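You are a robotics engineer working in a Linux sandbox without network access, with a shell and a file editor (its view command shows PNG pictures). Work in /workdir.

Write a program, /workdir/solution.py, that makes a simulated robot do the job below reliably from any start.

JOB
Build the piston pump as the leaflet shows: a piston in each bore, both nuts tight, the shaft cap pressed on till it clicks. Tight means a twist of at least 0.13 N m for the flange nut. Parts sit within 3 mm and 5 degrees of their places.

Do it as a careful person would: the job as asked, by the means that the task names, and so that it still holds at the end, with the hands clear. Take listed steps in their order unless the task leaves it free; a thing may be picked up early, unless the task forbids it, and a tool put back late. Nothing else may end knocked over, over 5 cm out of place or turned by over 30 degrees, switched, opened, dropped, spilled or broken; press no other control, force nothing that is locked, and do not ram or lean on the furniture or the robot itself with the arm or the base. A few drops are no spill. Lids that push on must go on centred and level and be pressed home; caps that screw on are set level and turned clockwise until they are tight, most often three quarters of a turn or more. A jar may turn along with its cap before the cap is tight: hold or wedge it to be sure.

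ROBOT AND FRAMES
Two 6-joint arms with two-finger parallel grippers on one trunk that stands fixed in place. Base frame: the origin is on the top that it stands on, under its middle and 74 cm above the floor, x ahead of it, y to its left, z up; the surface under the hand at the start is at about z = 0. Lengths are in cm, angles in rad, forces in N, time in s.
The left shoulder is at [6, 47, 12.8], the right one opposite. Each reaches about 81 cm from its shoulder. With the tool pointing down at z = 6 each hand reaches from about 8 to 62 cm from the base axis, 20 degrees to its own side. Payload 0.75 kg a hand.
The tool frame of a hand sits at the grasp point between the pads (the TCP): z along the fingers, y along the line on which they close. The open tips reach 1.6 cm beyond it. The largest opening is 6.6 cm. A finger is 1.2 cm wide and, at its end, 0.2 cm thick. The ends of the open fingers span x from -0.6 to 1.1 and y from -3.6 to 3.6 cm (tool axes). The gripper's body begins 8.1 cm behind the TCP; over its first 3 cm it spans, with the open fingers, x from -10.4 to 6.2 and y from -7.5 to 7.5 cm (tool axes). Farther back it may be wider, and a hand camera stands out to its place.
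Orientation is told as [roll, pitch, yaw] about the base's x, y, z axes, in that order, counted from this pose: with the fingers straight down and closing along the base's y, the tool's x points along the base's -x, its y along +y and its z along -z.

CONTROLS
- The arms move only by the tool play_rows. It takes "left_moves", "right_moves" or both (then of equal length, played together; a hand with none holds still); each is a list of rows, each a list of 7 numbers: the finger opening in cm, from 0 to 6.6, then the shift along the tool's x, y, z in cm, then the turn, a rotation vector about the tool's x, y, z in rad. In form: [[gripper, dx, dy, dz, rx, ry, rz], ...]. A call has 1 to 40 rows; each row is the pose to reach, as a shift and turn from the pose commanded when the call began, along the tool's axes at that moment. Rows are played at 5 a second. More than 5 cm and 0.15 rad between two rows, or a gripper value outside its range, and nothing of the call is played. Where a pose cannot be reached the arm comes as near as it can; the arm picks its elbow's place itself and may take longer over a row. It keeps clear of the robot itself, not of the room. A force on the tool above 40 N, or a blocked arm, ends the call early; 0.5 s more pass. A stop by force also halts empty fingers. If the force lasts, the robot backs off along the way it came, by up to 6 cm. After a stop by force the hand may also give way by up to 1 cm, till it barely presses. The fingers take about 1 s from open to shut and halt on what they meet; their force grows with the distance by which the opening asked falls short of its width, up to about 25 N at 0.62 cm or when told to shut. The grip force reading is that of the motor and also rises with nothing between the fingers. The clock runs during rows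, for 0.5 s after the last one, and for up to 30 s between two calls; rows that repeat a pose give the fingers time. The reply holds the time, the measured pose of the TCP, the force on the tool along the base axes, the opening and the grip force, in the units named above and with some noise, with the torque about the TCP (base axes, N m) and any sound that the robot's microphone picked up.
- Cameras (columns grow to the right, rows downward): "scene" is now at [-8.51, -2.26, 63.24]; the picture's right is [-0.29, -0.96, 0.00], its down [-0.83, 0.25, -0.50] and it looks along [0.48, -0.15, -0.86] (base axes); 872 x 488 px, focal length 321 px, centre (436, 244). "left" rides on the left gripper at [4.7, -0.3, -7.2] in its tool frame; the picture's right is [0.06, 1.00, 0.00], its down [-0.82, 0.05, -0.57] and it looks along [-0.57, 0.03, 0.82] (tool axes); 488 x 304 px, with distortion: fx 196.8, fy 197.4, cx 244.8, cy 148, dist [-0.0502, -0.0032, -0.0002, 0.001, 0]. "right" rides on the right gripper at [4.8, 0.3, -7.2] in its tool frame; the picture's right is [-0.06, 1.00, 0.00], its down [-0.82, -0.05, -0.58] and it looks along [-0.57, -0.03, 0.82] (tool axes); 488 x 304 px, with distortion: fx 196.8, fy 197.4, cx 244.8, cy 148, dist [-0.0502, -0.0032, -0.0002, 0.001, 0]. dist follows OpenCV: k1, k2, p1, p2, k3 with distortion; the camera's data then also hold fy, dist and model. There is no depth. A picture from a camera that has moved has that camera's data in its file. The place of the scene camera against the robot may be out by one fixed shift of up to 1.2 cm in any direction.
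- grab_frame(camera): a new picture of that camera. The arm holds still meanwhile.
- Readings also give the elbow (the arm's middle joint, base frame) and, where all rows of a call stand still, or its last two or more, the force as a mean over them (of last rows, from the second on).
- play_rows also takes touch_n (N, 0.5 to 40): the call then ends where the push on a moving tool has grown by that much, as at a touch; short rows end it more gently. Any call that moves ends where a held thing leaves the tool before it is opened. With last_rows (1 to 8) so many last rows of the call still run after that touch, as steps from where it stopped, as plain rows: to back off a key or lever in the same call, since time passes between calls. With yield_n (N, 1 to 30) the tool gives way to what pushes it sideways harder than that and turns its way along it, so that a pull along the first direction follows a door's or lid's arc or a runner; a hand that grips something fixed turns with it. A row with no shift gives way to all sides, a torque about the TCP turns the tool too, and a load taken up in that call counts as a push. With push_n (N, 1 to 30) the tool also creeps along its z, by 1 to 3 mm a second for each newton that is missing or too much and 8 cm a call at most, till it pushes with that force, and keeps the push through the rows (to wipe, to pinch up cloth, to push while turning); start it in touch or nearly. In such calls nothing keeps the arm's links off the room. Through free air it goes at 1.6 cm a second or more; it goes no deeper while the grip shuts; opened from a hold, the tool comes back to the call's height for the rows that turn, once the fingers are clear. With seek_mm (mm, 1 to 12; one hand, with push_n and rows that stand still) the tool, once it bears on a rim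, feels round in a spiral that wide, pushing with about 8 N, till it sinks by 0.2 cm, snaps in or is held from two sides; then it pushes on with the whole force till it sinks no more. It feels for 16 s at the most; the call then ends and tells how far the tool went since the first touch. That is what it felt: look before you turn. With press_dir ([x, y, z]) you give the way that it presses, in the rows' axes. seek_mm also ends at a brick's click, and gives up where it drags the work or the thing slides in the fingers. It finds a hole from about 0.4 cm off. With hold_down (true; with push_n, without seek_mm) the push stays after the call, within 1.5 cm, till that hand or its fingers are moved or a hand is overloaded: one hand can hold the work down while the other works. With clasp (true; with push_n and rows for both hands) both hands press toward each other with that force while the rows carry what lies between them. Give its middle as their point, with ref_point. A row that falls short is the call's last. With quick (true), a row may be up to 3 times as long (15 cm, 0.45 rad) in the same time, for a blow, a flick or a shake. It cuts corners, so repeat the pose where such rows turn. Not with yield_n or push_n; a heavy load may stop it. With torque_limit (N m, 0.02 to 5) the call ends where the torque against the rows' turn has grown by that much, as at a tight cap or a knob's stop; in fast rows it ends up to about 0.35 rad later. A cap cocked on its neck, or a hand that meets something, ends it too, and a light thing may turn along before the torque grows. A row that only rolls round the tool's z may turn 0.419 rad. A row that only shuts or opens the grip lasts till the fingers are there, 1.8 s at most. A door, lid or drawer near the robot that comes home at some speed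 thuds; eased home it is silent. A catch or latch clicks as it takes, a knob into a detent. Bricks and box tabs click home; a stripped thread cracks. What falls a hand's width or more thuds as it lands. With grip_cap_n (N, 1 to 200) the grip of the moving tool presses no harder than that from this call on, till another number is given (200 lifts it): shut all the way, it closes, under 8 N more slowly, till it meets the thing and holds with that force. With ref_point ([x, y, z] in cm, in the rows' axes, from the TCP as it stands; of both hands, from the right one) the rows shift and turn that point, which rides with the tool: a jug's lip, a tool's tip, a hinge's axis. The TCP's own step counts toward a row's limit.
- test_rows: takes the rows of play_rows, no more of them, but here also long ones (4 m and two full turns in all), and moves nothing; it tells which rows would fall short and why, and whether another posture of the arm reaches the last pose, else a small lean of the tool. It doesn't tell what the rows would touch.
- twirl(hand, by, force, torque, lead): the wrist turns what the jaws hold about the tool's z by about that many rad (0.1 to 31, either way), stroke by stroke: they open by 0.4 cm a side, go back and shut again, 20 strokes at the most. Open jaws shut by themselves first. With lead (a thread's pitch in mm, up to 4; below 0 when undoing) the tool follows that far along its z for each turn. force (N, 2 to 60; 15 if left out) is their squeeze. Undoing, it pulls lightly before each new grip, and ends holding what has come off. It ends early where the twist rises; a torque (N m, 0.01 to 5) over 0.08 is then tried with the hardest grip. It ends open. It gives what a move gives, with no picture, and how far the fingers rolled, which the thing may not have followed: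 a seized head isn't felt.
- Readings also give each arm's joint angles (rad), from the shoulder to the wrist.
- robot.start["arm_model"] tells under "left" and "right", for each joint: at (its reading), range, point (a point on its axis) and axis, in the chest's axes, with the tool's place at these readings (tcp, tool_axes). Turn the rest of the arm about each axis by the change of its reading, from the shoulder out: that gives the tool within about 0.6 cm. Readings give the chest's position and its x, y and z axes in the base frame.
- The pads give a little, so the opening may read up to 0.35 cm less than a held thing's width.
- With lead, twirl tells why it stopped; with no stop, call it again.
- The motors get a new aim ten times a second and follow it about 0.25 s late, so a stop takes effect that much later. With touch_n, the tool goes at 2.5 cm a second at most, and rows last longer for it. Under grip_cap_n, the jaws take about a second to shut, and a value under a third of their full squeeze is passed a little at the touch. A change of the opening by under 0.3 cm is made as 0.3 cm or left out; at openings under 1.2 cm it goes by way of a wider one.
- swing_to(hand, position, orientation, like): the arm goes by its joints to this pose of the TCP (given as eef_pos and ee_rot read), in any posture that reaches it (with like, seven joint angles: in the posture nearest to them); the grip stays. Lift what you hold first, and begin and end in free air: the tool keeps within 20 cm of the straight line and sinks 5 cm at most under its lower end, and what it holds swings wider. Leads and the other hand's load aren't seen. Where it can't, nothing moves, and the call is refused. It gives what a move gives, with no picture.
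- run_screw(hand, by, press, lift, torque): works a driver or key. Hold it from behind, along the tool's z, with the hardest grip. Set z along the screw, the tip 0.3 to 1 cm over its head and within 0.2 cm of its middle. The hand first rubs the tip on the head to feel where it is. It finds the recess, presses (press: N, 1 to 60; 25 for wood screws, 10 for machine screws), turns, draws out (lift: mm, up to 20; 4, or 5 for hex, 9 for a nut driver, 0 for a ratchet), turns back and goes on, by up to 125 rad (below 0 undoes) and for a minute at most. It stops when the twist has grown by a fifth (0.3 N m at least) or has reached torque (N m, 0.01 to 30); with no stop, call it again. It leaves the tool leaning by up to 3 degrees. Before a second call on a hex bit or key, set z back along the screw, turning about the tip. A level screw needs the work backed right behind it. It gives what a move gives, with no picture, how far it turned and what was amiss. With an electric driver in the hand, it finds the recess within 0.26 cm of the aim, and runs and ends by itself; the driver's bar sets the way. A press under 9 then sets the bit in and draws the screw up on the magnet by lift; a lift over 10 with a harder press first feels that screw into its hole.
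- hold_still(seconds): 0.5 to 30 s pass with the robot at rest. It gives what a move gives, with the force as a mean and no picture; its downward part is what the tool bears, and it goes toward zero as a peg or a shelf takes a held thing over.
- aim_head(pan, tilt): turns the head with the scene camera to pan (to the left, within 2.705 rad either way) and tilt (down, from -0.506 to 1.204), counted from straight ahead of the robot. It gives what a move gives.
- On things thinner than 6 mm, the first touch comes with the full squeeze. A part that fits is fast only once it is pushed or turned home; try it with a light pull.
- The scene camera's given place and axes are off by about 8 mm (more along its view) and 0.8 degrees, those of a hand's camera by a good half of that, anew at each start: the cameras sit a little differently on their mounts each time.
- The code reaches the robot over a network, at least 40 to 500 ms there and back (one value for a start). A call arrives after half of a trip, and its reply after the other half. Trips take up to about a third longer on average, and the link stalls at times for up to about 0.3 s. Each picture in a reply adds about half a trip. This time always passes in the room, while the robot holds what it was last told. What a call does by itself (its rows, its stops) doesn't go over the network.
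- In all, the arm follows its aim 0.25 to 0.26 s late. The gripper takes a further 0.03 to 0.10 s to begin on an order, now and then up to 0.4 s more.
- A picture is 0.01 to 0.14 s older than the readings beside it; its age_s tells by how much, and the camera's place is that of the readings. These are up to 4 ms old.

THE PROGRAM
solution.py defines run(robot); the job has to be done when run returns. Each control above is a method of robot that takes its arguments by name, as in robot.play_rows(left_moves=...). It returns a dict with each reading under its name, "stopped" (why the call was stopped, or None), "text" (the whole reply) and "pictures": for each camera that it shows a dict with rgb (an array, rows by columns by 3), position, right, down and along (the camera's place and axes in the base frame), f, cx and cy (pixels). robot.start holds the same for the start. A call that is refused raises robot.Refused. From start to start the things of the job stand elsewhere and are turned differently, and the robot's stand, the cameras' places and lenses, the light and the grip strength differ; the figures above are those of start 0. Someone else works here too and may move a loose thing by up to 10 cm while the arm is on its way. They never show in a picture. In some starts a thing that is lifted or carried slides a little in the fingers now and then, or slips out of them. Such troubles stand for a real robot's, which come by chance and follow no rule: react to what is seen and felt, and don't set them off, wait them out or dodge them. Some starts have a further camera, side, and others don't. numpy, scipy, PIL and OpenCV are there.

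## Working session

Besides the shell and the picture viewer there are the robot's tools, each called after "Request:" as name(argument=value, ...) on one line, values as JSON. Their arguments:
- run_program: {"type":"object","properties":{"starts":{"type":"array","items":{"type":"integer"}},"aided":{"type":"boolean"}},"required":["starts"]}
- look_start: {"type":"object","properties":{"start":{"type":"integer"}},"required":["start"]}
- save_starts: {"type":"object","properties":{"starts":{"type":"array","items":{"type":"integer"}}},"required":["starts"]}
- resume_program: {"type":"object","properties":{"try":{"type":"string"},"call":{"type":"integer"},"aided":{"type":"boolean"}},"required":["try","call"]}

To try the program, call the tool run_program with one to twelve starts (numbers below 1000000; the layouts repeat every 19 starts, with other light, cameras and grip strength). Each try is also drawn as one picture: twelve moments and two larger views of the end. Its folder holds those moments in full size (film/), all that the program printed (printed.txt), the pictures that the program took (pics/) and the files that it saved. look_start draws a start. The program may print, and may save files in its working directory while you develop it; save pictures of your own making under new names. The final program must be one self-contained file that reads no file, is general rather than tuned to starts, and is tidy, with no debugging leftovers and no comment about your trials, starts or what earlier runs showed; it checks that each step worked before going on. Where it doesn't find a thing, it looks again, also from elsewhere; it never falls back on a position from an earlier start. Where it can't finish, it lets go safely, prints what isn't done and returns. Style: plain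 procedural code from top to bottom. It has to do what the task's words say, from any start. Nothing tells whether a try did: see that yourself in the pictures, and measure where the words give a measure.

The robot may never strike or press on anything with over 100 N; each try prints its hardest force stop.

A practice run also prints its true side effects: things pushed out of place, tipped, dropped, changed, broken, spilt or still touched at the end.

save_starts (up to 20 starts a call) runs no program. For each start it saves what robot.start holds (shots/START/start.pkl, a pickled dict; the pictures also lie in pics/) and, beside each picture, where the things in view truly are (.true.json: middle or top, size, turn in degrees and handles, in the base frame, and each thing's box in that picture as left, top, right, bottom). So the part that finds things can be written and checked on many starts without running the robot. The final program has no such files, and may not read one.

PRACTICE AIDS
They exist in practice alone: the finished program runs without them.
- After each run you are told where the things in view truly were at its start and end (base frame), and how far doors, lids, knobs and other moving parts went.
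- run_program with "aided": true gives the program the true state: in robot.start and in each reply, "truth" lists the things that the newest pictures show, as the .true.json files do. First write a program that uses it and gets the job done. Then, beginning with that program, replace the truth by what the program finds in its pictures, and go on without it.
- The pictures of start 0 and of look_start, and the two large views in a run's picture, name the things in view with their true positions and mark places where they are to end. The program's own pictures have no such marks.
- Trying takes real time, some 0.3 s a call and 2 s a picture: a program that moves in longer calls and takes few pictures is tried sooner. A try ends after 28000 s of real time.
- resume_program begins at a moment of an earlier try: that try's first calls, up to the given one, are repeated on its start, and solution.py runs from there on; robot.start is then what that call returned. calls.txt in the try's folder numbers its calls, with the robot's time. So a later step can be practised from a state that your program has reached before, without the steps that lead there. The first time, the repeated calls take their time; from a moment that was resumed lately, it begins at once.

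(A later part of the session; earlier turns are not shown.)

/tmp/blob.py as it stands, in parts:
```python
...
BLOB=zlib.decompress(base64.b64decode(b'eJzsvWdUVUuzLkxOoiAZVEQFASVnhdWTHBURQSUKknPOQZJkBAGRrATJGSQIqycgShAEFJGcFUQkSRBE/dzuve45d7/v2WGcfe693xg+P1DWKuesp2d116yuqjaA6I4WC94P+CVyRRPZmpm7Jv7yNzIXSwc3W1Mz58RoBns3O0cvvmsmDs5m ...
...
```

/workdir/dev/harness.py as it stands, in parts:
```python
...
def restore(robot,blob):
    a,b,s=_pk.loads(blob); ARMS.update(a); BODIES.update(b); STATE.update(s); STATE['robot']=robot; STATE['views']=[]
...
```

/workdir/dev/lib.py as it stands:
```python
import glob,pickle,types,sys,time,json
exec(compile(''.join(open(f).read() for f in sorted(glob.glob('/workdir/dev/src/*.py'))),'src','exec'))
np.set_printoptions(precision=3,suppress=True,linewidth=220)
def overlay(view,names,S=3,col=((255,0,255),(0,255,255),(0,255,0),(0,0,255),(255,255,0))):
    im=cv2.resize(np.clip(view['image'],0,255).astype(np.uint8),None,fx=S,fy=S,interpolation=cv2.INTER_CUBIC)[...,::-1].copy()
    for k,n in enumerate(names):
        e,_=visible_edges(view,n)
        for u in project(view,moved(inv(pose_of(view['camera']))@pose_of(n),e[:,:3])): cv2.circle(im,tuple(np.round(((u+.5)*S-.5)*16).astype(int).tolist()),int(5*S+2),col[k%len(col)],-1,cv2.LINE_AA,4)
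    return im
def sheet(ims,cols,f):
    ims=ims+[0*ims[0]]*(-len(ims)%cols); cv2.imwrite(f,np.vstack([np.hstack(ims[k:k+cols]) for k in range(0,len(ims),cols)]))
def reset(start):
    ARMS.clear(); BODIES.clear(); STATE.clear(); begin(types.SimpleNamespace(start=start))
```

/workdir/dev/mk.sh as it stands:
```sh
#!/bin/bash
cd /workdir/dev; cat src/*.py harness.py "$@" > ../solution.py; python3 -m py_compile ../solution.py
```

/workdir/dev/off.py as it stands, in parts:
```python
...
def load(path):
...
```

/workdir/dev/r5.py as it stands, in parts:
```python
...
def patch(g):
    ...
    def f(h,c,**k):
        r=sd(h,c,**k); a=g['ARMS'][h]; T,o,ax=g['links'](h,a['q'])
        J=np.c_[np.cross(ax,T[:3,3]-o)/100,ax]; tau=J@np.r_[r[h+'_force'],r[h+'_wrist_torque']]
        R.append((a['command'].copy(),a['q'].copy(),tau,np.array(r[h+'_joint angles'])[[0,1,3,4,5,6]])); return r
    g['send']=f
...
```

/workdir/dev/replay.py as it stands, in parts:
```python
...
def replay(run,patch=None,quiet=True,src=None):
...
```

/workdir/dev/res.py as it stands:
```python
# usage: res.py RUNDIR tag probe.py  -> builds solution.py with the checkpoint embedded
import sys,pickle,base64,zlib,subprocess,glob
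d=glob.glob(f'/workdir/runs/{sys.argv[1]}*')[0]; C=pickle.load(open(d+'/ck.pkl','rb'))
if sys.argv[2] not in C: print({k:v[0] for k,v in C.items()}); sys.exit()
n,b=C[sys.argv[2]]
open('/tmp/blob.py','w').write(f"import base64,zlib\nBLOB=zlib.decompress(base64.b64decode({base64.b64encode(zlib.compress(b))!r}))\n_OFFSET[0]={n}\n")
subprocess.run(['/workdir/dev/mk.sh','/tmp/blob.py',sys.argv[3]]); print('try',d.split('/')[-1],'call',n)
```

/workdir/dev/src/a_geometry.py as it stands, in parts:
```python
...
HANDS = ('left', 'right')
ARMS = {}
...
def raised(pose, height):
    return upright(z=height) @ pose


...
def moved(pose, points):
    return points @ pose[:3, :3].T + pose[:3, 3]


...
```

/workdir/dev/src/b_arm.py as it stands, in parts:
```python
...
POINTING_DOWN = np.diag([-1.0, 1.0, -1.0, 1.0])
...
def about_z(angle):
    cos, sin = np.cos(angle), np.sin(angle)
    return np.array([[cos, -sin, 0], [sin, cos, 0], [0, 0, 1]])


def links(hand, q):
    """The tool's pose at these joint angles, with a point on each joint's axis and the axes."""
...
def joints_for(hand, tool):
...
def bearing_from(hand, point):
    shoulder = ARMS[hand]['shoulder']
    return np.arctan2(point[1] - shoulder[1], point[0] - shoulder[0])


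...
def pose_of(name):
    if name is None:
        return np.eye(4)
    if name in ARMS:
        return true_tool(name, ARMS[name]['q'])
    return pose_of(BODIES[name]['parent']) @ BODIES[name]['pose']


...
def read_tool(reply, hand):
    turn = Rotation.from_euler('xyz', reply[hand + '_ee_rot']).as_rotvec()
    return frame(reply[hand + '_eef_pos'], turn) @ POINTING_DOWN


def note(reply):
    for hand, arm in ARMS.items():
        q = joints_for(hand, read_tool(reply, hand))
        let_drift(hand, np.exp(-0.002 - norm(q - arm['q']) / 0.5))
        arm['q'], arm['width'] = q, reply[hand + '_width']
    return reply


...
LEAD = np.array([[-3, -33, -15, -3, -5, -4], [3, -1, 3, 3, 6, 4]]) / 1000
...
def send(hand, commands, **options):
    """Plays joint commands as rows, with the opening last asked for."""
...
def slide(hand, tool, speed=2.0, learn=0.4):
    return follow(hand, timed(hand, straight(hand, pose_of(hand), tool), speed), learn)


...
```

```bash
cd /workdir/dev; cat > r6.py <<'E'
import sys; from replay import *
import numpy as np
np.set_printoptions(precision=1,suppress=True,linewidth=220)
R=[]
def patch(g):
    sd=g['send']
    def f(h,c,**k):
        r=sd(h,c,**k); a=g['ARMS'][h]
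        R.append((a['command'].copy(),a['q'].copy(),np.array(r[h+'_joint angles'])[[0,1,3,4,5,6]],r[h+'_eef_pos'],r[h+'_ee_rot'],r['t'])); return r
    g['send']=f
g=replay(sys.argv[1],patch)
c0,q0,j0=R[3][:3]
for c,q,j,p,r,t in R[int(sys.argv[2]):int(sys.argv[3])]: print(t,((c-c0)*1e3).round(0),'q',((q-q0)*1e3).round(1),'j',((j-j0)*1e3).round(0),p,r)
E
python3 r6.py 016 3 24; echo; python3 r6.py 016 45 66; echo; python3 r6.py 016 81 98
```

```text
245.6 [0. 0. 0. 0. 0. 0.] q [0. 0. 0. 0. 0. 0.] j [0. 0. 0. 0. 0. 0.] [22.81, -1.45, 15.63] [0.028, -0.025, -1.264]
246.7 [0. 0. 0. 0. 0. 4.] q [-0.   0.3 -0.9 -0.1  0.4  5. ] j [ 0.  0. -2.  0.  0. -7.] [22.81, -1.46, 15.64] [0.028, -0.025, -1.269]
247.8 [0. 0. 0. 0. 0. 8.] q [ 0.2 -0.4 -0.2 -0.2 -0.5  5.2] j [ 0.  0. -2.  0.  0. -7.] [22.82, -1.46, 15.66] [0.028, -0.026, -1.269]
248.8 [ 0.  0.  0.  0.  0. 12.] q [-0.  -0.3 -1.2 -0.3  0.2 10. ] j [  0.   0.  -2.   0.   0. -10.] [22.81, -1.47, 15.68] [0.028, -0.026, -1.274]
249.9 [ 0.  0.  0.  0.  0. 16.] q [ 0.  -0.3 -1.4 -0.4  0.4 13. ] j [  0.   0.  -4.   0.   0. -14.] [22.81, -1.47, 15.69] [0.028, -0.026, -1.277]
250.9 [ 0.  0.  0.  0.  0. 20.] q [ 0.3 -0.3 -1.4 -0.5  0.2 19.3] j [  0.   0.  -4.   0.   0. -19.] [22.82, -1.47, 15.69] [0.028, -0.026, -1.283]
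252.1 [ 0.  0.  0.  0.  0. 24.] q [ 0.3 -0.  -2.3 -0.7  0.6 24.3] j [  0.   0.  -4.   0.   0. -24.] [22.82, -1.48, 15.7] [0.028, -0.026, -1.288]
253.1 [ 0.  0.  0.  0.  0. 28.] q [ 0.3 -0.  -2.6 -0.7  1.  24.3] j [  0.  -2.  -4.   0.   0. -24.] [22.82, -1.48, 15.71] [0.028, -0.026, -1.288]
254.2 [ 0.  0.  0.  0.  0. 32.] q [ 0.3 -0.1 -2.8 -0.8  1.1 29.4] j [  0.  -2.  -4.   0.   0. -29.] [22.82, -1.48, 15.72] [0.028, -0.026, -1.293]
255.3 [ 0.  0.  0.  0.  0. 36.] q [-0.4 -0.3 -2.4  1.1  0.7 33.6] j [  0.  -2.  -4.   0.   0. -36.] [22.82, -1.48, 15.72] [0.03, -0.026, -1.298]
256.3 [ 0.  0.  0.  0.  0. 40.] q [-0.3 -0.5 -2.7  0.9  1.  41.7] j [  0.  -2.  -4.   0.   0. -42.] [22.82, -1.48, 15.74] [0.03, -0.026, -1.306]
257.4 [ 0.  0.  0.  0.  0. 36.] q [ 0.1 -1.1 -3.   0.8  0.9 42.1] j [  0.  -2.  -4.   0.   0. -42.] [22.84, -1.48, 15.78] [0.03, -0.027, -1.306]
258.4 [ 0.  0.  0.  0.  0. 32.] q [ 0.1 -1.1 -3.   0.8  0.9 42.1] j [  0.  -2.  -4.   0.   0. -42.] [22.84, -1.48, 15.78] [0.03, -0.027, -1.306]
259.5 [ 0.  0.  0.  0.  0. 28.] q [ 0.8 -1.8 -2.3 -1.1  0.1 36.8] j [  0.  -2.  -4.   0.   0. -36.] [22.84, -1.48, 15.79] [0.028, -0.028, -1.3]
260.7 [ 0.  0.  0.  0.  0. 24.] q [ 0.7 -1.3 -3.7 -1.1  1.  36.8] j [  0.  -2.  -4.   0.   0. -36.] [22.84, -1.49, 15.81] [0.028, -0.028, -1.3]
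261.8 [ 0.  0.  0.  0.  0. 20.] q [ 0.7 -1.2 -4.  -0.9  1.3 30.7] j [  0.  -2.  -4.   0.   0. -31.] [22.84, -1.49, 15.81] [0.028, -0.028, -1.294]
262.8 [ 0.  0.  0.  0.  0. 16.] q [ 0.6 -2.8 -1.5 -0.8 -1.4 24.6] j [  0.  -2.  -4.   0.   0. -24.] [22.84, -1.49, 15.82] [0.028, -0.03, -1.288]
263.9 [ 0.  0.  0.  0.  0. 12.] q [ 0.5 -2.7 -1.7 -0.6 -1.1 17.5] j [  0.  -2.  -4.   0.   0. -19.] [22.84, -1.49, 15.82] [0.028, -0.03, -1.281]
265.0 [0. 0. 0. 0. 0. 8.] q [ 0.5 -2.7 -1.7 -0.6 -1.1 17.5] j [  0.  -2.  -4.   0.  -2. -19.] [22.84, -1.49, 15.82] [0.028, -0.03, -1.281]
266.1 [0. 0. 0. 0. 0. 4.] q [ 0.4 -2.6 -1.8 -0.5 -1.9 12.3] j [  0.  -2.  -4.   0.  -2. -12.] [22.84, -1.51, 15.82] [0.028, -0.031, -1.276]
267.1 [0. 0. 0. 0. 0. 0.] q [-0.1 -1.  -3.7  1.9  3.4  5. ] j [ 0. -2. -4. -2.  1. -5.] [22.84, -1.44, 15.79] [0.03, -0.026, -1.269]

291.4 [0. 0. 0. 0. 0. 0.] q [-0.1 -2.7 -5.4  2.8 -5.   0.7] j [ 0. -4. -5. -2. -7. -1.] [22.92, -1.62, 15.94] [0.031, -0.038, -1.265]
292.5 [0. 0. 0. 0. 2. 0.] q [ 0.  -2.9 -5.1  1.8 -4.1  0.9] j [ 0. -4. -5. -2. -6. -1.] [22.9, -1.6, 15.94] [0.03, -0.037, -1.265]
293.6 [0. 0. 0. 0. 4. 0.] q [-0.  -4.  -2.7  1.8 -5.4  0.8] j [ 0. -4. -4. -2. -6. -1.] [22.89, -1.58, 15.92] [0.03, -0.037, -1.265]
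294.8 [0. 0. 0. 0. 6. 0.] q [-0.4 -2.6 -2.1  1.8 -3.4  0.5] j [ 0. -4. -2. -2. -6. -1.] [22.86, -1.54, 15.83] [0.03, -0.033, -1.265]
295.9 [0. 0. 0. 0. 8. 0.] q [-0.3 -4.6  0.8  1.9 -1.3  0.6] j [ 0. -4. -2.  0.  0. -1.] [22.83, -1.44, 15.84] [0.03, -0.03, -1.265]
297.2 [ 0.  0.  0.  0. 10.  0.] q [-0.7 -3.3  2.6  2.   2.7  0.4] j [ 0. -4.  2. -2.  1. -1.] [22.78, -1.34, 15.72] [0.03, -0.023, -1.265]
298.3 [ 0.  0.  0.  0. 12.  0.] q [-0.6 -3.5  2.3  3.1  5.2  0.5] j [ 0. -4.  2. -2.  3. -1.] [22.79, -1.29, 15.74] [0.031, -0.021, -1.265]
299.4 [ 0.  0.  0.  0. 14.  0.] q [-0.4 -3.4  1.7  3.1  5.6  0.7] j [ 0. -6.  2. -2.  3. -1.] [22.8, -1.29, 15.75] [0.031, -0.021, -1.265]
300.5 [ 0.  0.  0.  0. 16.  0.] q [-0.3 -4.9  1.8  2.2 16.   1.2] j [ 0. -6.  0. -2. 15. -1.] [22.72, -1.09, 15.82] [0.03, -0.012, -1.265]
301.5 [ 0.  0.  0.  0. 18.  0.] q [-0.2 -4.3 -0.2  2.2 17.4  1.3] j [ 0. -6. -2. -2. 15. -1.] [22.73, -1.1, 15.85] [0.03, -0.012, -1.265]
302.6 [ 0.  0.  0.  0. 20.  0.] q [-0.2 -3.9 -1.6  2.2 18.4  1.3] j [ 0. -6. -2. -2. 15. -1.] [22.73, -1.11, 15.87] [0.03, -0.012, -1.265]
303.7 [ 0.  0.  0.  0. 18.  0.] q [-1.  -4.4 -1.3  2.2 16.7  1.4] j [ 0. -6. -2. -2. 15. -1.] [22.7, -1.15, 15.89] [0.03, -0.014, -1.266]
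304.8 [ 0.  0.  0.  0. 16.  0.] q [-1.  -4.4 -1.3  2.2 16.7  1.4] j [ 0. -6. -2. -2. 15. -1.] [22.7, -1.15, 15.89] [0.03, -0.014, -1.266]
305.9 [ 0.  0.  0.  0. 14.  0.] q [-1.  -3.4 -3.4  2.2 17.7  1.5] j [ 0. -6. -2. -2. 15. -1.] [22.71, -1.17, 15.9] [0.03, -0.014, -1.266]
307.0 [ 0.  0.  0.  0. 12.  0.] q [-1.  -5.2 -0.3  2.1 14.4  1.5] j [ 0. -6. -2. -2. 15. -1.] [22.71, -1.17, 15.9] [0.03, -0.016, -1.266]
308.2 [ 0.  0.  0.  0. 10.  0.] q [-0.8 -4.6 -1.6  2.1 15.2  1.6] j [ 0. -6. -2. -2. 14. -1.] [22.72, -1.18, 15.91] [0.03, -0.016, -1.266]
309.4 [0. 0. 0. 0. 8. 0.] q [-0.1 -5.8 -0.6  2.1 13.3  1.3] j [ 0. -6. -4. -2. 14. -1.] [22.76, -1.18, 15.94] [0.03, -0.018, -1.265]
310.6 [0. 0. 0. 0. 6. 0.] q [-0.1 -4.8 -2.6  2.1 13.3  1.2] j [ 0. -6. -4. -2. 12. -1.] [22.77, -1.22, 15.95] [0.03, -0.019, -1.265]
311.6 [0. 0. 0. 0. 4. 0.] q [ 0.1 -3.6 -4.9  2.  12.4  1.4] j [ 0. -6. -4. -2. 10. -1.] [22.8, -1.28, 15.96] [0.03, -0.021, -1.265]
312.8 [0. 0. 0. 0. 2. 0.] q [ 0.4 -5.  -2.9  1.   9.8  1.7] j [ 0. -6. -5. -2. 10. -1.] [22.8, -1.29, 15.97] [0.029, -0.023, -1.265]
313.9 [0. 0. 0. 0. 0. 0.] q [ 0.5 -3.9 -5.1  1.   9.9  1.8] j [ 0. -6. -5. -2.  8. -1.] [22.82, -1.33, 15.98] [0.029, -0.024, -1.265]

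340.1 [0. 0. 0. 0. 0. 0.] q [ 0.6 -6.5  1.4 -0.5 -2.2 10.6] j [  0.  -6.  -2.   0.  -2. -12.] [22.83, -1.44, 15.92] [0.028, -0.032, -1.274]
341.7 [0. 0. 0. 0. 2. 0.] q [ 0.7 -5.1 -2.  -0.3  3.9  8.8] j [  0.  -6.  -2.   0.   1. -10.] [22.82, -1.39, 15.95] [0.028, -0.028, -1.272]
343.5 [0. 0. 0. 0. 4. 0.] q [ 0.5 -5.  -2.1  1.7  0.8  7.5] j [ 0. -6. -2. -2.  0. -7.] [22.87, -1.44, 15.95] [0.03, -0.031, -1.271]
345.2 [0. 0. 0. 0. 6. 0.] q [ 0.2 -5.9  0.4  1.6  0.1 10.2] j [  0.  -6.  -2.  -2.   0. -12.] [22.84, -1.41, 15.92] [0.03, -0.03, -1.274]
346.9 [0. 0. 0. 0. 8. 0.] q [-0.1 -4.8 -1.2  1.8  4.7  7. ] j [ 0. -6. -2. -2.  3. -7.] [22.81, -1.36, 15.91] [0.03, -0.026, -1.271]
348.6 [ 0.  0.  0.  0. 10.  0.] q [-0.5 -6.4  1.4  1.9 10.7  8.8] j [  0.  -6.   0.  -2.  10. -10.] [22.74, -1.2, 15.91] [0.03, -0.019, -1.273]
350.3 [ 0.  0.  0.  0. 12.  0.] q [-0.7 -4.9 -1.7  3.8  8.2  9.5] j [  0.  -6.  -2.  -3.   7. -10.] [22.8, -1.3, 15.93] [0.032, -0.023, -1.274]
352.0 [ 0.  0.  0.  0. 14.  0.] q [-0.6 -4.4 -2.2  1.9 10.4  7.7] j [ 0. -6. -2. -2.  8. -8.] [22.76, -1.28, 15.92] [0.03, -0.021, -1.272]
353.6 [ 0.  0.  0.  0. 16.  0.] q [-0.5 -5.3  0.5  1.1 13.6  5.9] j [ 0. -6.  0. -2. 14. -8.] [22.71, -1.17, 15.88] [0.029, -0.016, -1.27]
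355.3 [ 0.  0.  0.  0. 14.  0.] q [-1.1 -5.1  0.   4.   8.9  5.1] j [ 0. -6.  0. -3.  7. -7.] [22.77, -1.26, 15.89] [0.032, -0.021, -1.27]
357.0 [ 0.  0.  0.  0. 12.  0.] q [-0.7 -6.1  2.   1.9  9.8  9.5] j [  0.  -7.   0.  -2.   8. -10.] [22.73, -1.21, 15.88] [0.03, -0.019, -1.274]
358.7 [ 0.  0.  0.  0. 10.  0.] q [-0.2 -6.8  2.4 -0.  12.1 10.1] j [  0.  -6.   0.   0.  12. -12.] [22.7, -1.16, 15.9] [0.028, -0.017, -1.274]
360.4 [0. 0. 0. 0. 8. 0.] q [-0.7 -5.2 -1.8  1.8  7.8  7.6] j [ 0. -6. -2. -2.  5. -8.] [22.77, -1.32, 15.95] [0.03, -0.024, -1.272]
362.1 [0. 0. 0. 0. 6. 0.] q [-0.8 -5.  -1.4  2.7  4.1  9.3] j [  0.  -6.  -2.  -2.   1. -10.] [22.8, -1.38, 15.93] [0.031, -0.027, -1.274]
363.7 [0. 0. 0. 0. 4. 0.] q [-0.9 -7.   1.9  0.6 -0.2  9.1] j [  0.  -7.  -2.   0.   1. -10.] [22.76, -1.41, 15.93] [0.029, -0.03, -1.274]
365.5 [0. 0. 0. 0. 2. 0.] q [-0.2 -5.  -2.8  0.6  2.5  9.9] j [  0.  -6.  -2.  -2.   0. -10.] [22.81, -1.44, 15.97] [0.029, -0.03, -1.274]
367.2 [0. 0. 0. 0. 0. 0.] q [-1.6 -5.6 -1.4  1.6 -2.3  6.3] j [ 0. -6. -2.  0. -4. -8.] [22.78, -1.52, 15.96] [0.03, -0.034, -1.272]
```

```bash
cd /workdir/dev; cat > p7.py <<'E'
def main(robot):
    restore(robot,BLOB); h='left'; a=ARMS[h]
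    for k in HANDS: ARMS[k]['lead']=LEAD.copy()
    P=pose_of(h); slide(h,raised(P,5),1.0); slide(h,raised(P,2),1.0)
    pt=np.array([0.37,0,5.2]); rng=np.random.default_rng(1); Q=a['q'].copy(); E=np.eye(6)
    tip=lambda: moved(links(h,a['q'])[0],pt)
    B=about_z(bearing_from(h,tip())).T
    cen=np.array([0,-0.018,-0.004,0,0.001,0])
    for nm,rate in (('ramp2',0.002),('ramp1',0.001),('ramp4',0.004),('jump',0.03),('line',0.0015)):
        for tr in range(8):
            c=Q+cen+rng.normal(0,0.004,6)
            send(h,[c-E[1]*0.03,c-E[1]*0.03,c-E[1]*0.01,c+E[1]*0.01,c+E[1]*0.02,c+0.1*E[5],c,c+0.1*E[5],c+0.05*E[5],c])
            p0=tip(); L0=c-a['q']; out=[]
            for k,amount in enumerate((0.022,0.004,0.004)):
                d=E[1]*amount
                if nm=='line':
                    T=links(h,c)[0]; d=joints_for(h,raised(T,-0.25))-c
                n=int(np.ceil(np.abs(d).max()/rate)); send(h,list(np.linspace(c,c+d,n+1)[1:])); c=c+d
                out.append((B@(tip()-p0)*10).round(1))
            print(nm,*out,'L',(L0*1e3).round(0))
E
python3 res.py 008 retainer p7.py
```

```text
try 008_start0 call 166
```

Request:
resume_program(try="008_start0", call=166)

```text
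start 0: the program ran to its end; ended at 587 s after 162 calls; force stops 0; side effects: none; picture: runs/017_start0/film.png
truly, at the start (base frame, cm): valve plate middle [43.1, 32.2, 2.7], turned -99.0 degrees; cylinder barrel middle [9.4, -13.6, 2.5], turned -91.0 degrees; guide collar middle [19.4, -20.8, 1.9], turned -91.0 degrees; retainer plate middle [41.8, 23.8, 2.6], turned -99.0 degrees; piston middle [5.6, 26.7, 3.6], turned -106.0 degrees; piston middle [4.5, 22.9, 3.6], turned -106.0 degrees; piston middle [3.4, 19.0, 3.6], turned -106.0 degrees; piston middle [2.3, 15.2, 3.6], turned -106.0 degrees; piston middle [8.9, 23.7, 3.6], turned -106.0 degrees; piston middle [7.8, 19.9, 3.6], turned -106.0 degrees; piston middle [6.7, 16.0, 3.6], turned -106.0 degrees; drive shaft middle [19.2, -31.8, 6.6], turned -91.0 degrees; thrust plate middle [40.5, 15.4, 2.7], turned -99.0 degrees; shaft bearing middle [19.1, -26.3, 1.8], turned -91.0 degrees; pump housing middle [31.3, -31.8, 4.9], turned -99.0 degrees; flange nut middle [14.6, -20.7, 1.9], turned -91.0 degrees
truly, at the end (base frame, cm): valve plate middle [23.5, 0.0, 4.3], turned -88.0 degrees; cylinder barrel middle [23.5, 0.0, 7.1], turned -89.0 degrees; guide collar middle [23.5, 0.0, 9.3], turned -89.0 degrees; retainer plate middle [23.5, 0.0, 9.8], turned -141.0 degrees; piston middle [5.6, 26.7, 3.6], turned -106.0 degrees; piston middle [4.5, 22.9, 3.6], turned -106.0 degrees; piston middle [3.4, 19.0, 3.6], turned -106.0 degrees; piston middle [2.3, 15.2, 3.6], turned -106.0 degrees; piston middle [8.9, 23.7, 3.6], turned -106.0 degrees; piston middle [7.8, 19.9, 3.6], turned -106.0 degrees; piston middle [6.7, 16.0, 3.6], turned -106.0 degrees; drive shaft middle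 [19.2, -31.8, 6.6], turned -91.0 degrees; thrust plate middle [40.5, 15.4, 2.7], turned -99.0 degrees; shaft bearing middle [19.1, -26.3, 1.8], turned -91.0 degrees; pump housing middle [31.3, -31.8, 4.9], turned -99.0 degrees; flange nut middle [14.6, -20.7, 1.9], turned -91.0 degrees
1 -6.7] [-0.5  0.  -7.4] L [  1. -24.  -5.   0.   1.  -5.]
ramp1 [-1.9  0.4 -4.9] [-2.4  0.4 -6. ] [-0.3  0.5 -6.3] L [  4. -28.  -1.  -2.   3.  -2.]
ramp1 [ 0.8 -0.1 -1.6] [-1.  -0.1 -6.9] [-0.7  0.  -7.2] L [  3. -22. -11.  -2.   5.  -5.]
ramp1 [-0.1  0.1 -3. ] [-2.   0.2 -7.8] [-1.4  0.3 -8. ] L [  3. -22.  -5.  -1.   6.  -6.]
ramp4 [ 1.6 -0.2 -1.6] [ 0.7  0.1 -4.7] [ 1.1 -0.  -5. ] L [ -1. -27.  -5.   0.  -2.  -6.]
ramp4 [-2.4 -0.3 -5.4] [-1.7 -0.4 -5.4] [-0.7 -0.1 -6.4] L [  3. -26.  -4.  -2.   6.  -3.]
ramp4 [ 1.6  0.2 -1.4] [ 2.  -0.2 -3.1] [ 1.1  0.7 -6.6] L [  2. -29.  -6.  -0.  -2.  -9.]
ramp4 [-0.4 -0.1 -3.3] [-1.  -0.2 -4.5] [ 0.8 -0.1 -4.6] L [  2. -27.  -6.  -1.   4.  -3.]
ramp4 [ 1.4  0.1 -0.8] [-0.6 -0.1 -5.1] [-0.2 -0.1 -5.3] L [  3. -28.  -5.  -1.   3.  -4.]
ramp4 [-0.4  1.1 -4.8] [-0.6  0.4 -6. ] [ -2.3   0.5 -10.9] L [  4. -23.  -7.   0.   8.  -5.]
ramp4 [-1.5  0.1 -5.2] [-1.6  0.2 -6.4] [-1.2  0.3 -8.1] L [  3. -27.  -2.   1.   2.  -6.]
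ramp4 [-0.6  0.1 -4.8] [-0.1  0.2 -5.3] [ 1.2  0.2 -6. ] L [  5. -28.  -5.  -3.   0.  -2.]
jump [-0.2  0.  -0.5] [-1.2  0.1 -4.8] [-1.1  0.4 -6.4] L [  6. -31.   1.  -3.   3.  -3.]
jump [-0.8 -0.2 -4.7] [-1.6 -0.1 -7. ] [-0.2 -0.  -7.2] L [  5. -26.  -4.  -3.   4.  -1.]
jump [ 0.4 -0.4 -0.3] [-0.4 -0.4 -5.5] [ 0.1 -0.4 -5.6] L [  2. -29.  -5.  -0.   2.  -2.]
jump [-1.4  0.3 -4.3] [-0.9  0.2 -4.5] [-1.7  0.4 -8.6] L [  5. -31.   3.  -1.   3.  -5.]
jump [-0.2 -0.6 -2.5] [-1.7 -0.6 -7.7] [-1.6 -0.6 -8. ] L [  5. -26.  -4.  -4.   6.  -7.]
jump [ 0.3 -0.2 -5. ] [-0.1 -0.4 -6.1] [ 0.1 -0.3 -8.6] L [  5. -26.  -2.  -5.   1.   1.]
jump [ 1.1  0.3 -0.6] [ 0.1 -0.  -5. ] [-0.8 -0.  -6.9] L [  6. -33.   4.  -4.  -2.  -5.]
jump [-0.9 -0.  -4.8] [ 0.7 -0.  -5.8] [ -1.7  -0.3 -10.1] L [  3. -29.  -1.   0.   1. -10.]
line [ 0.3  0.5 -0.2] [ 0.5  0.4 -2.6] [ 0.6  0.3 -5.5] L [  6. -30.   1.  -1.   4.  -4.]
line [ 0.9  0.1 -0.4] [ 1.  -0.1 -3.4] [ 0.6 -0.2 -6.4] L [  4. -33.   4.  -2.   0.  -7.]
line [ 1.3 -0.3  0.2] [ 2.3 -0.3 -1.5] [ 2.2 -0.4 -3.9] L [  4. -31.  -0.  -2.  -1.  -6.]
line [ 1.2 -0.  -0.6] [ 1.3  0.1 -2.6] [ 1.3 -0.  -4.7] L [  6. -35.   4.  -2.  -1.  -5.]
line [ 0.9 -0.3  0.2] [ 2.3 -0.3 -2.5] [ 2.8 -0.2 -3.1] L [  3. -31.  -0.  -1.  -2.  -6.]
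line [ 0.  -0.6 -0.5] [ 0.4 -0.8 -2.1] [ 0.4 -0.7 -4.4] L [  5. -34.   4.  -4.   3.  -3.]
line [0.9 0.1 0.1] [ 1.8 -0.6 -1.1] [ 1.4 -0.6 -4.2] L [  4. -38.   8.  -2.  -5.  -7.]
line [0.4 0.1 0.4] [ 1.8  0.2 -0.1] [ 1.8  0.5 -3.9] L [  7. -35.   3.  -2.  -3.  -1.]
```

```bash
cd /workdir; cat runs/017*/printed.txt | cut -c1-190 | head -28
```

```text
ramp2 [-1.1  0.  -6.1] [-0.7  0.  -6.2] [ 1.1  0.  -6.5] L [  1. -21.  -5.  -1.  -1.  -6.]
ramp2 [-0.9 -0.4 -2.7] [-0.9 -0.8 -5.2] [-2.3 -0.9 -7.7] L [ -2. -22.  -7.  -2.   4.  -7.]
ramp2 [ 0.2 -0.2 -0.7] [-1.5 -0.1 -5.5] [-1.4 -0.4 -7.3] L [ -0. -22.  -8.  -1.   5.  -2.]
ramp2 [-0.4 -0.2 -1.7] [-2.1 -0.2 -7. ] [-1.5 -0.1 -7.5] L [  1. -23.  -6.   1.   5.  -6.]
ramp2 [-1.3  0.1 -5. ] [-1.  -0.  -5.2] [-0.7 -0.2 -8.5] L [  1. -22.  -4.   1.   2.  -5.]
ramp2 [ 0.4  0.7 -4.2] [ 0.4  0.8 -4.4] [ 1.7  0.7 -4.8] L [  2. -25.  -5.   0.  -3.  -8.]
ramp2 [-2.  -0.  -4.4] [-1.7 -0.1 -6.4] [-1.7 -0.2 -8.6] L [ -0. -24.  -2.   1.   1.  -6.]
ramp2 [ 0.5 -0.3 -0.7] [-1.1 -0.2 -5.1] [-1.  -0.1 -5.2] L [  2. -26.  -6.  -2.   2.  -3.]
ramp1 [-0.2 -0.9 -3.3] [-2.2 -0.8 -7.2] [-1.7 -0.7 -7.3] L [  2. -25.  -3.  -3.   1.  -5.]
ramp1 [-0.6  0.5 -5.6] [ 0.1  0.7 -6.5] [ 0.9  0.5 -7.6] L [  3. -22.  -5.  -0.   0.  -3.]
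ramp1 [-0.5 -0.2 -5.1] [-0.  -0.3 -5. ] [ 1.6 -0.4 -5.2] L [  1. -24.  -9.  -3.  -1.  -5.]
ramp1 [ 0.6  0.1 -0.7] [ 0.4  0.1 -3.2] [-0.4 -0.  -5.3] L [  2. -27.  -8.  -0.   1.  -6.]
ramp1 [ 0.8  0.  -3.1] [-1.1 -0.1 -6.7] [-0.5  0.  -7.4] L [  1. -24.  -5.   0.   1.  -5.]
ramp1 [-1.9  0.4 -4.9] [-2.4  0.4 -6. ] [-0.3  0.5 -6.3] L [  4. -28.  -1.  -2.   3.  -2.]
ramp1 [ 0.8 -0.1 -1.6] [-1.  -0.1 -6.9] [-0.7  0.  -7.2] L [  3. -22. -11.  -2.   5.  -5.]
ramp1 [-0.1  0.1 -3. ] [-2.   0.2 -7.8] [-1.4  0.3 -8. ] L [  3. -22.  -5.  -1.   6.  -6.]
ramp4 [ 1.6 -0.2 -1.6] [ 0.7  0.1 -4.7] [ 1.1 -0.  -5. ] L [ -1. -27.  -5.   0.  -2.  -6.]
ramp4 [-2.4 -0.3 -5.4] [-1.7 -0.4 -5.4] [-0.7 -0.1 -6.4] L [  3. -26.  -4.  -2.   6.  -3.]
ramp4 [ 1.6  0.2 -1.4] [ 2.  -0.2 -3.1] [ 1.1  0.7 -6.6] L [  2. -29.  -6.  -0.  -2.  -9.]
ramp4 [-0.4 -0.1 -3.3] [-1.  -0.2 -4.5] [ 0.8 -0.1 -4.6] L [  2. -27.  -6.  -1.   4.  -3.]
ramp4 [ 1.4  0.1 -0.8] [-0.6 -0.1 -5.1] [-0.2 -0.1 -5.3] L [  3. -28.  -5.  -1.   3.  -4.]
ramp4 [-0.4  1.1 -4.8] [-0.6  0.4 -6. ] [ -2.3   0.5 -10.9] L [  4. -23.  -7.   0.   8.  -5.]
ramp4 [-1.5  0.1 -5.2] [-1.6  0.2 -6.4] [-1.2  0.3 -8.1] L [  3. -27.  -2.   1.   2.  -6.]
ramp4 [-0.6  0.1 -4.8] [-0.1  0.2 -5.3] [ 1.2  0.2 -6. ] L [  5. -28.  -5.  -3.   0.  -2.]
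jump [-0.2  0.  -0.5] [-1.2  0.1 -4.8] [-1.1  0.4 -6.4] L [  6. -31.   1.  -3.   3.  -3.]
jump [-0.8 -0.2 -4.7] [-1.6 -0.1 -7. ] [-0.2 -0.  -7.2] L [  5. -26.  -4.  -3.   4.  -1.]
jump [ 0.4 -0.4 -0.3] [-0.4 -0.4 -5.5] [ 0.1 -0.4 -5.6] L [  2. -29.  -5.  -0.   2.  -2.]
jump [-1.4  0.3 -4.3] [-0.9  0.2 -4.5] [-1.7  0.4 -8.6] L [  5. -31.   3.  -1.   3.  -5.]
```

```bash
cd /workdir/dev; python3 - <<'E'
from lib import *
L=pickle.load(open('/workdir/runs/008_start0/log.pkl','rb'))
reset(L[0][2])
for k in (0,10,30,60,100,150):
    r=L[k][2]
    if 'left_eef_pos' in r:
      for h in HANDS: print(h,joints_for(h,read_tool(r,h)),r[h+'_joint angles'])
print([ (n,kw,r['text'][:300]) for n,kw,r in L if n=='swing_to'][0])
print({k:v for k,v in L[0][2]['arm_model']['left'].items()})
E
```

```text
left [-0.625 -0.223  1.414  0.001  1.958 -0.622] [0.625, -0.222, 0.0, 1.412, 0.0, 1.96, 0.621]
right [ 0.001 -0.069  1.729 -0.     1.491 -0.002] [0.002, -0.068, 0.0, 1.73, 0.0, 1.491, -0.003]
left [ 0.001 -0.247  1.395  0.018  1.954 -0.006] [0.0, -0.246, 0.0, 1.395, -0.017, 1.953, 0.003]
right [ 0.023 -0.234  1.373  0.021  1.986 -0.005] [0.023, -0.232, 0.0, 1.372, 0.021, 1.986, -0.007]
left [ 0.02  -0.273  1.399  0.017  1.961  0.023] [-0.021, -0.271, 0.0, 1.398, -0.017, 1.96, -0.024]
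right [ 1.088 -0.022  2.227  0.032  0.914 -0.041] [1.089, -0.019, 0.0, 2.225, 0.03, 0.915, -0.04]
left [-1.247  0.55   1.085  0.023  1.475  0.018] [1.248, 0.552, 0.0, 1.084, -0.024, 1.475, -0.017]
right [ 0.02  -0.266  1.388  0.023  2.001 -0.005] [0.021, -0.264, 0.0, 1.388, 0.023, 2.002, -0.005]
('swing_to', {'hand': 'left', 'position': [32.00000000000001, 47.0, 36.0], 'orientation': [0.0, 0.0, 0.0]}, 't: 3.5\nleft_eef_pos: [31.94, 47.01, 35.95]\nleft_ee_rot: [-0.003, 0.0, 0.0]\nleft_force: [-2.0, 0.9, -1.2]\nleft_wrist_torque: [-0.04, -0.13, -0.06]\nleft_width: 6.6\nleft_grasp_force: 0.1\nleft_joint angles: [-0.003, -0.237, 0.0, 1.375, 0.003, 2.005, -0.003]\nleft_elbow: [4.71, 47.0, 43.4]\nright_eef_pos: ')
{'at': [0.62413, -0.22166, 0.0, 1.41249, -0.00017, 1.95948, 0.62221], 'range': [[-3.05433, 3.05433], [-1.81514, 1.22173], [0.0, 0.0], [0.03491, 3.10669], [-3.05433, 3.05433], [-1.8326, 2.19911], [-3.05433, 3.05433]], 'point': [[6.0, 47.0, -4.8], [6.0, 47.0, 0.0], [6.0, 47.0, 0.0], [5.36, 47.46, 30.58], [20.43, 36.6, 38.0], [27.97, 31.18, 41.71], [27.9, 31.23, 31.23]], 'axis': [[0.0, 0.0, -1.0], [0.5844, 0.8114, 0.0], [0.0, 0.0, 0.0], [0.5844, 0.8114, 0.0], [-0.7535, 0.5428, -0.3709], [0.5844, 0.8115, 0.0001], [0.0069, -0.0051, 1.0]], 'slides': [False, False, False, False, False, False, False], 'tcp': [27.84, 31.28, 21.73], 'tool_axes': [[-1.0, 0.0012, 0.0061], [0.0012, 1.0, 0.0051], [-0.0061, 0.0051, -1.0]]}
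```

```bash
cd /workdir/dev; cat > p8.py <<'E'
def main(robot):
    restore(robot,BLOB); h='left'; a=ARMS[h]
    for k in HANDS: ARMS[k]['lead']=LEAD.copy()
    P=pose_of(h); slide(h,raised(P,5),1.0); slide(h,raised(P,2),1.0)
    pt=np.array([0.37,0,5.2]); rng=np.random.default_rng(1); Q=a['q'].copy(); E=np.eye(6)
    tip=lambda: moved(links(h,a['q'])[0],pt)
    B=about_z(bearing_from(h,tip())).T
    cen=np.array([0,-0.022,-0.004,0,0.002,0])
    def sw(c):
        g=links(h,c)[0]@POINTING_DOWN
        r=note(robot.swing_to(hand=h,position=g[:3,3].tolist(),orientation=Rotation.from_matrix(g[:3,:3]).as_euler('xyz').tolist(),like=np.insert(c*(-1,1,1,-1,1,-1),2,0).tolist()))
        a['command']=c; return r
    c=Q+cen; p0=tip()
    for j,st,n in ((0,0,3),(4,2,8),(1,4,9),(2,3,6),(0,1,5)):
        for d in [1]*n+[-1]*n:
            c=c+E[j]*d*st*1e-3; r=sw(c); print('swing',j,r['t'],((c-Q-cen)*1e3).round(0),'q',((a['q']-Q)*1e3).round(0),(B@(tip()-p0)*10).round(1))
    for nm,roll in (('sh',0.04),('sh',0.1),('line',0.04),('line',0.1)):
        for tr in range(6):
            c=Q+cen+rng.normal(0,0.004,6)-E[5]*roll*8
            send(h,list(np.linspace(a['command'],c,14)[1:]))
            send(h,[c-E[1]*0.03,c-E[1]*0.03,c-E[1]*0.01,c+E[1]*0.01,c+E[1]*0.02]+[c+roll*k*E[5] for k in (1,2,3)]); c=a['command']
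            def tp(): 
                q=a['q'].copy(); q[5]=Q[5]; return moved(links(h,q)[0],pt)
            p0=tp(); L0=c-a['q']; out=[]
            for k,amount in enumerate((0.024,0.004,0.004)):
                d=E[1]*amount
                if nm=='line':
                    T=links(h,c)[0]; d=joints_for(h,raised(T,-0.25))-c
                d=d+E[5]*roll*3; send(h,list(np.linspace(c,c+d,4)[1:])); c=c+d
                out.append((B@(tp()-p0)*10).round(1))
            print(nm,roll,*out,'L',(L0*1e3).round(0))
E
python3 res.py 008 retainer p8.py
```

```text
try 008_start0 call 166
```

Request:
resume_program(try="008_start0", call=166)

```text
start 0: the program ran to its end; ended at 564 s after 184 calls; force stops 0; side effects: none; picture: runs/018_start0/film.png
truly, at the start (base frame, cm): valve plate middle [43.1, 32.2, 2.7], turned -99.0 degrees; cylinder barrel middle [9.4, -13.6, 2.5], turned -91.0 degrees; guide collar middle [19.4, -20.8, 1.9], turned -91.0 degrees; retainer plate middle [41.8, 23.8, 2.6], turned -99.0 degrees; piston middle [5.6, 26.7, 3.6], turned -106.0 degrees; piston middle [4.5, 22.9, 3.6], turned -106.0 degrees; piston middle [3.4, 19.0, 3.6], turned -106.0 degrees; piston middle [2.3, 15.2, 3.6], turned -106.0 degrees; piston middle [8.9, 23.7, 3.6], turned -106.0 degrees; piston middle [7.8, 19.9, 3.6], turned -106.0 degrees; piston middle [6.7, 16.0, 3.6], turned -106.0 degrees; drive shaft middle [19.2, -31.8, 6.6], turned -91.0 degrees; thrust plate middle [40.5, 15.4, 2.7], turned -99.0 degrees; shaft bearing middle [19.1, -26.3, 1.8], turned -91.0 degrees; pump housing middle [31.3, -31.8, 4.9], turned -99.0 degrees; flange nut middle [14.6, -20.7, 1.9], turned -91.0 degrees
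truly, at the end (base frame, cm): valve plate middle [23.5, 0.0, 4.3], turned -88.0 degrees; cylinder barrel middle [23.5, 0.0, 7.1], turned -89.0 degrees; guide collar middle [23.5, 0.0, 9.3], turned -89.0 degrees; retainer plate middle [23.5, 0.0, 9.8], turned -141.0 degrees; piston middle [5.6, 26.7, 3.6], turned -106.0 degrees; piston middle [4.5, 22.9, 3.6], turned -106.0 degrees; piston middle [3.4, 19.0, 3.6], turned -106.0 degrees; piston middle [2.3, 15.2, 3.6], turned -106.0 degrees; piston middle [8.9, 23.7, 3.6], turned -106.0 degrees; piston middle [7.8, 19.9, 3.6], turned -106.0 degrees; piston middle [6.7, 16.0, 3.6], turned -106.0 degrees; drive shaft middle [19.2, -31.8, 6.6], turned -91.0 degrees; thrust plate middle [40.5, 15.4, 2.7], turned -99.0 degrees; shaft bearing middle [19.1, -26.3, 1.8], turned -91.0 degrees; pump housing middle [31.3, -31.8, 4.9], turned -99.0 degrees; flange nut middle [14.6, -20.7, 1.9], turned -91.0 degrees
 0 308.4 [ 2. -0. -0.  0.  0.  0.] q [ 3. 10.  1.  0.  4. -4.] [-1.5  1.5 -5.6]
swing 0 309.5 [ 1. -0. -0.  0.  0.  0.] q [ 3. 10.  1.  0.  4. -4.] [-1.5  1.5 -5.5]
swing 0 310.6 [ 0. -0. -0.  0.  0.  0.] q [ 3. 10.  6.  0. -4. -1.] [-0.7  1.4 -7.1]
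sh 0.04 [-1.6  0.3 -6.3] [-2.5  0.2 -9.3] [ -2.2   0.  -10.2] L [ -1. -19.  -8.   1.   5.   6.]
sh 0.04 [-0.1  0.4 -4.4] [ 1.3  0.3 -5.8] [ 1.   0.2 -7.5] L [ -1. -23.  -5.   1.  -3.   4.]
sh 0.04 [-1.1  0.2 -7.2] [-1.   0.1 -8.8] [ -0.9   0.3 -10. ] L [ -1. -20.  -6.   2.   1.   7.]
sh 0.04 [-0.5  0.1 -4. ] [-1.1 -0.  -7. ] [-0.  -0.2 -7.3] L [ -1. -25.  -1.   2.  -1.   3.]
sh 0.04 [-0.2  0.1 -3.9] [-1.6 -0.  -8.8] [ -1.8  -0.1 -10.8] L [ -1. -21.  -4.   0.   0.   8.]
sh 0.04 [ 0.   0.4 -5.3] [-0.5 -0.1 -9.2] [-0.5 -0.1 -9.4] L [  0. -21.  -4.   2.  -2.   7.]
sh 0.1 [-0.  -0.2 -5.3] [-0.9 -0.4 -9.8] [ -1.2  -0.6 -11.4] L [ -1. -21.  -1.  -0.  -3.  10.]
sh 0.1 [-0.2  0.1 -3.7] [-1.   0.1 -7.4] [ 0.1  0.5 -9.2] L [  1. -23.  -4.   2.  -1.   3.]
sh 0.1 [-0.3  0.2 -3.3] [-1.   0.2 -7.4] [-2.   0.5 -9.6] L [  2. -26.  -1.   1.   2.   5.]
sh 0.1 [-1.   0.1 -7.9] [ 0.8 -0.1 -8.2] [-0.3  0.5 -9.7] L [  2. -22.  -3.   1.  -4.   8.]
sh 0.1 [-0.6  0.  -5. ] [ 0.4  0.3 -5.9] [-0.1 -0.2 -9.3] L [  1. -23.  -3.  -0.  -1.   4.]
sh 0.1 [-1.2  0.1 -4.7] [-0.1  0.5 -6.3] [-1.3  0.7 -9.4] L [  1. -24.  -8.   1.   4.   8.]
line 0.04 [ 0.2  0.4 -2.7] [-0.2  0.5 -5.5] [ 0.   0.3 -6.2] L [  1. -25.  -1.   2.   1.   7.]
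line 0.04 [ 1.8 -0.1 -0.2] [ 2.  -0.4 -4.1] [ 1.6 -0.5 -6.1] L [  1. -24.  -5.  -0.  -1.   8.]
line 0.04 [ 1.1  0.1 -0.7] [ 2.2  0.2 -1.3] [ 1.6  0.4 -5.7] L [  3. -28.  -3.   1.  -2.   5.]
line 0.04 [ 1.6 -0.4 -0.8] [ 1.7 -0.2 -3. ] [ 2.1  0.1 -6.4] L [  1. -28.  -1.   1.  -5.   4.]
line 0.04 [ 1.5 -0.2 -0.8] [ 1.9 -0.1 -3.7] [ 0.9 -0.  -7.4] L [  1. -26.  -5.   1.  -0.   4.]
line 0.04 [0.2 0.1 0.2] [ 2.1 -0.8 -2.2] [ 1.9 -0.6 -4.5] L [  1. -22.  -8.   1.   2.   1.]
line 0.1 [ 2.4 -0.  -1.2] [ 2.7  1.  -2.5] [ 2.4  0.6 -5.4] L [  2. -24.  -4.   1.  -2.   4.]
line 0.1 [ 2.1 -0.2 -0.8] [ 1.5  0.1 -3.7] [ 1.5  0.2 -7.9] L [ -0. -26.  -1.   1.  -3.   5.]
line 0.1 [ 1.4  0.2 -0. ] [ 1.   0.1 -3.1] [ 0.5  0.5 -5.2] L [  3. -28.  -0.   2.  -1.   5.]
line 0.1 [ 2.1  0.9 -1.3] [ 1.9  1.  -3.4] [ 2.   0.8 -6.8] L [  2. -26.  -4.   3.  -2.   4.]
line 0.1 [0.4 0.1 0.3] [ 2.7  0.5 -1. ] [ 3.1  0.9 -4.5] L [  4. -23.  -8.   0.  -2.   4.]
line 0.1 [ 1.3 -0.2 -0.2] [ 2.  -0.1 -1.6] [ 1.2  0.4 -7.7] L [  2. -28.   1.   2.  -3.   3.]
```

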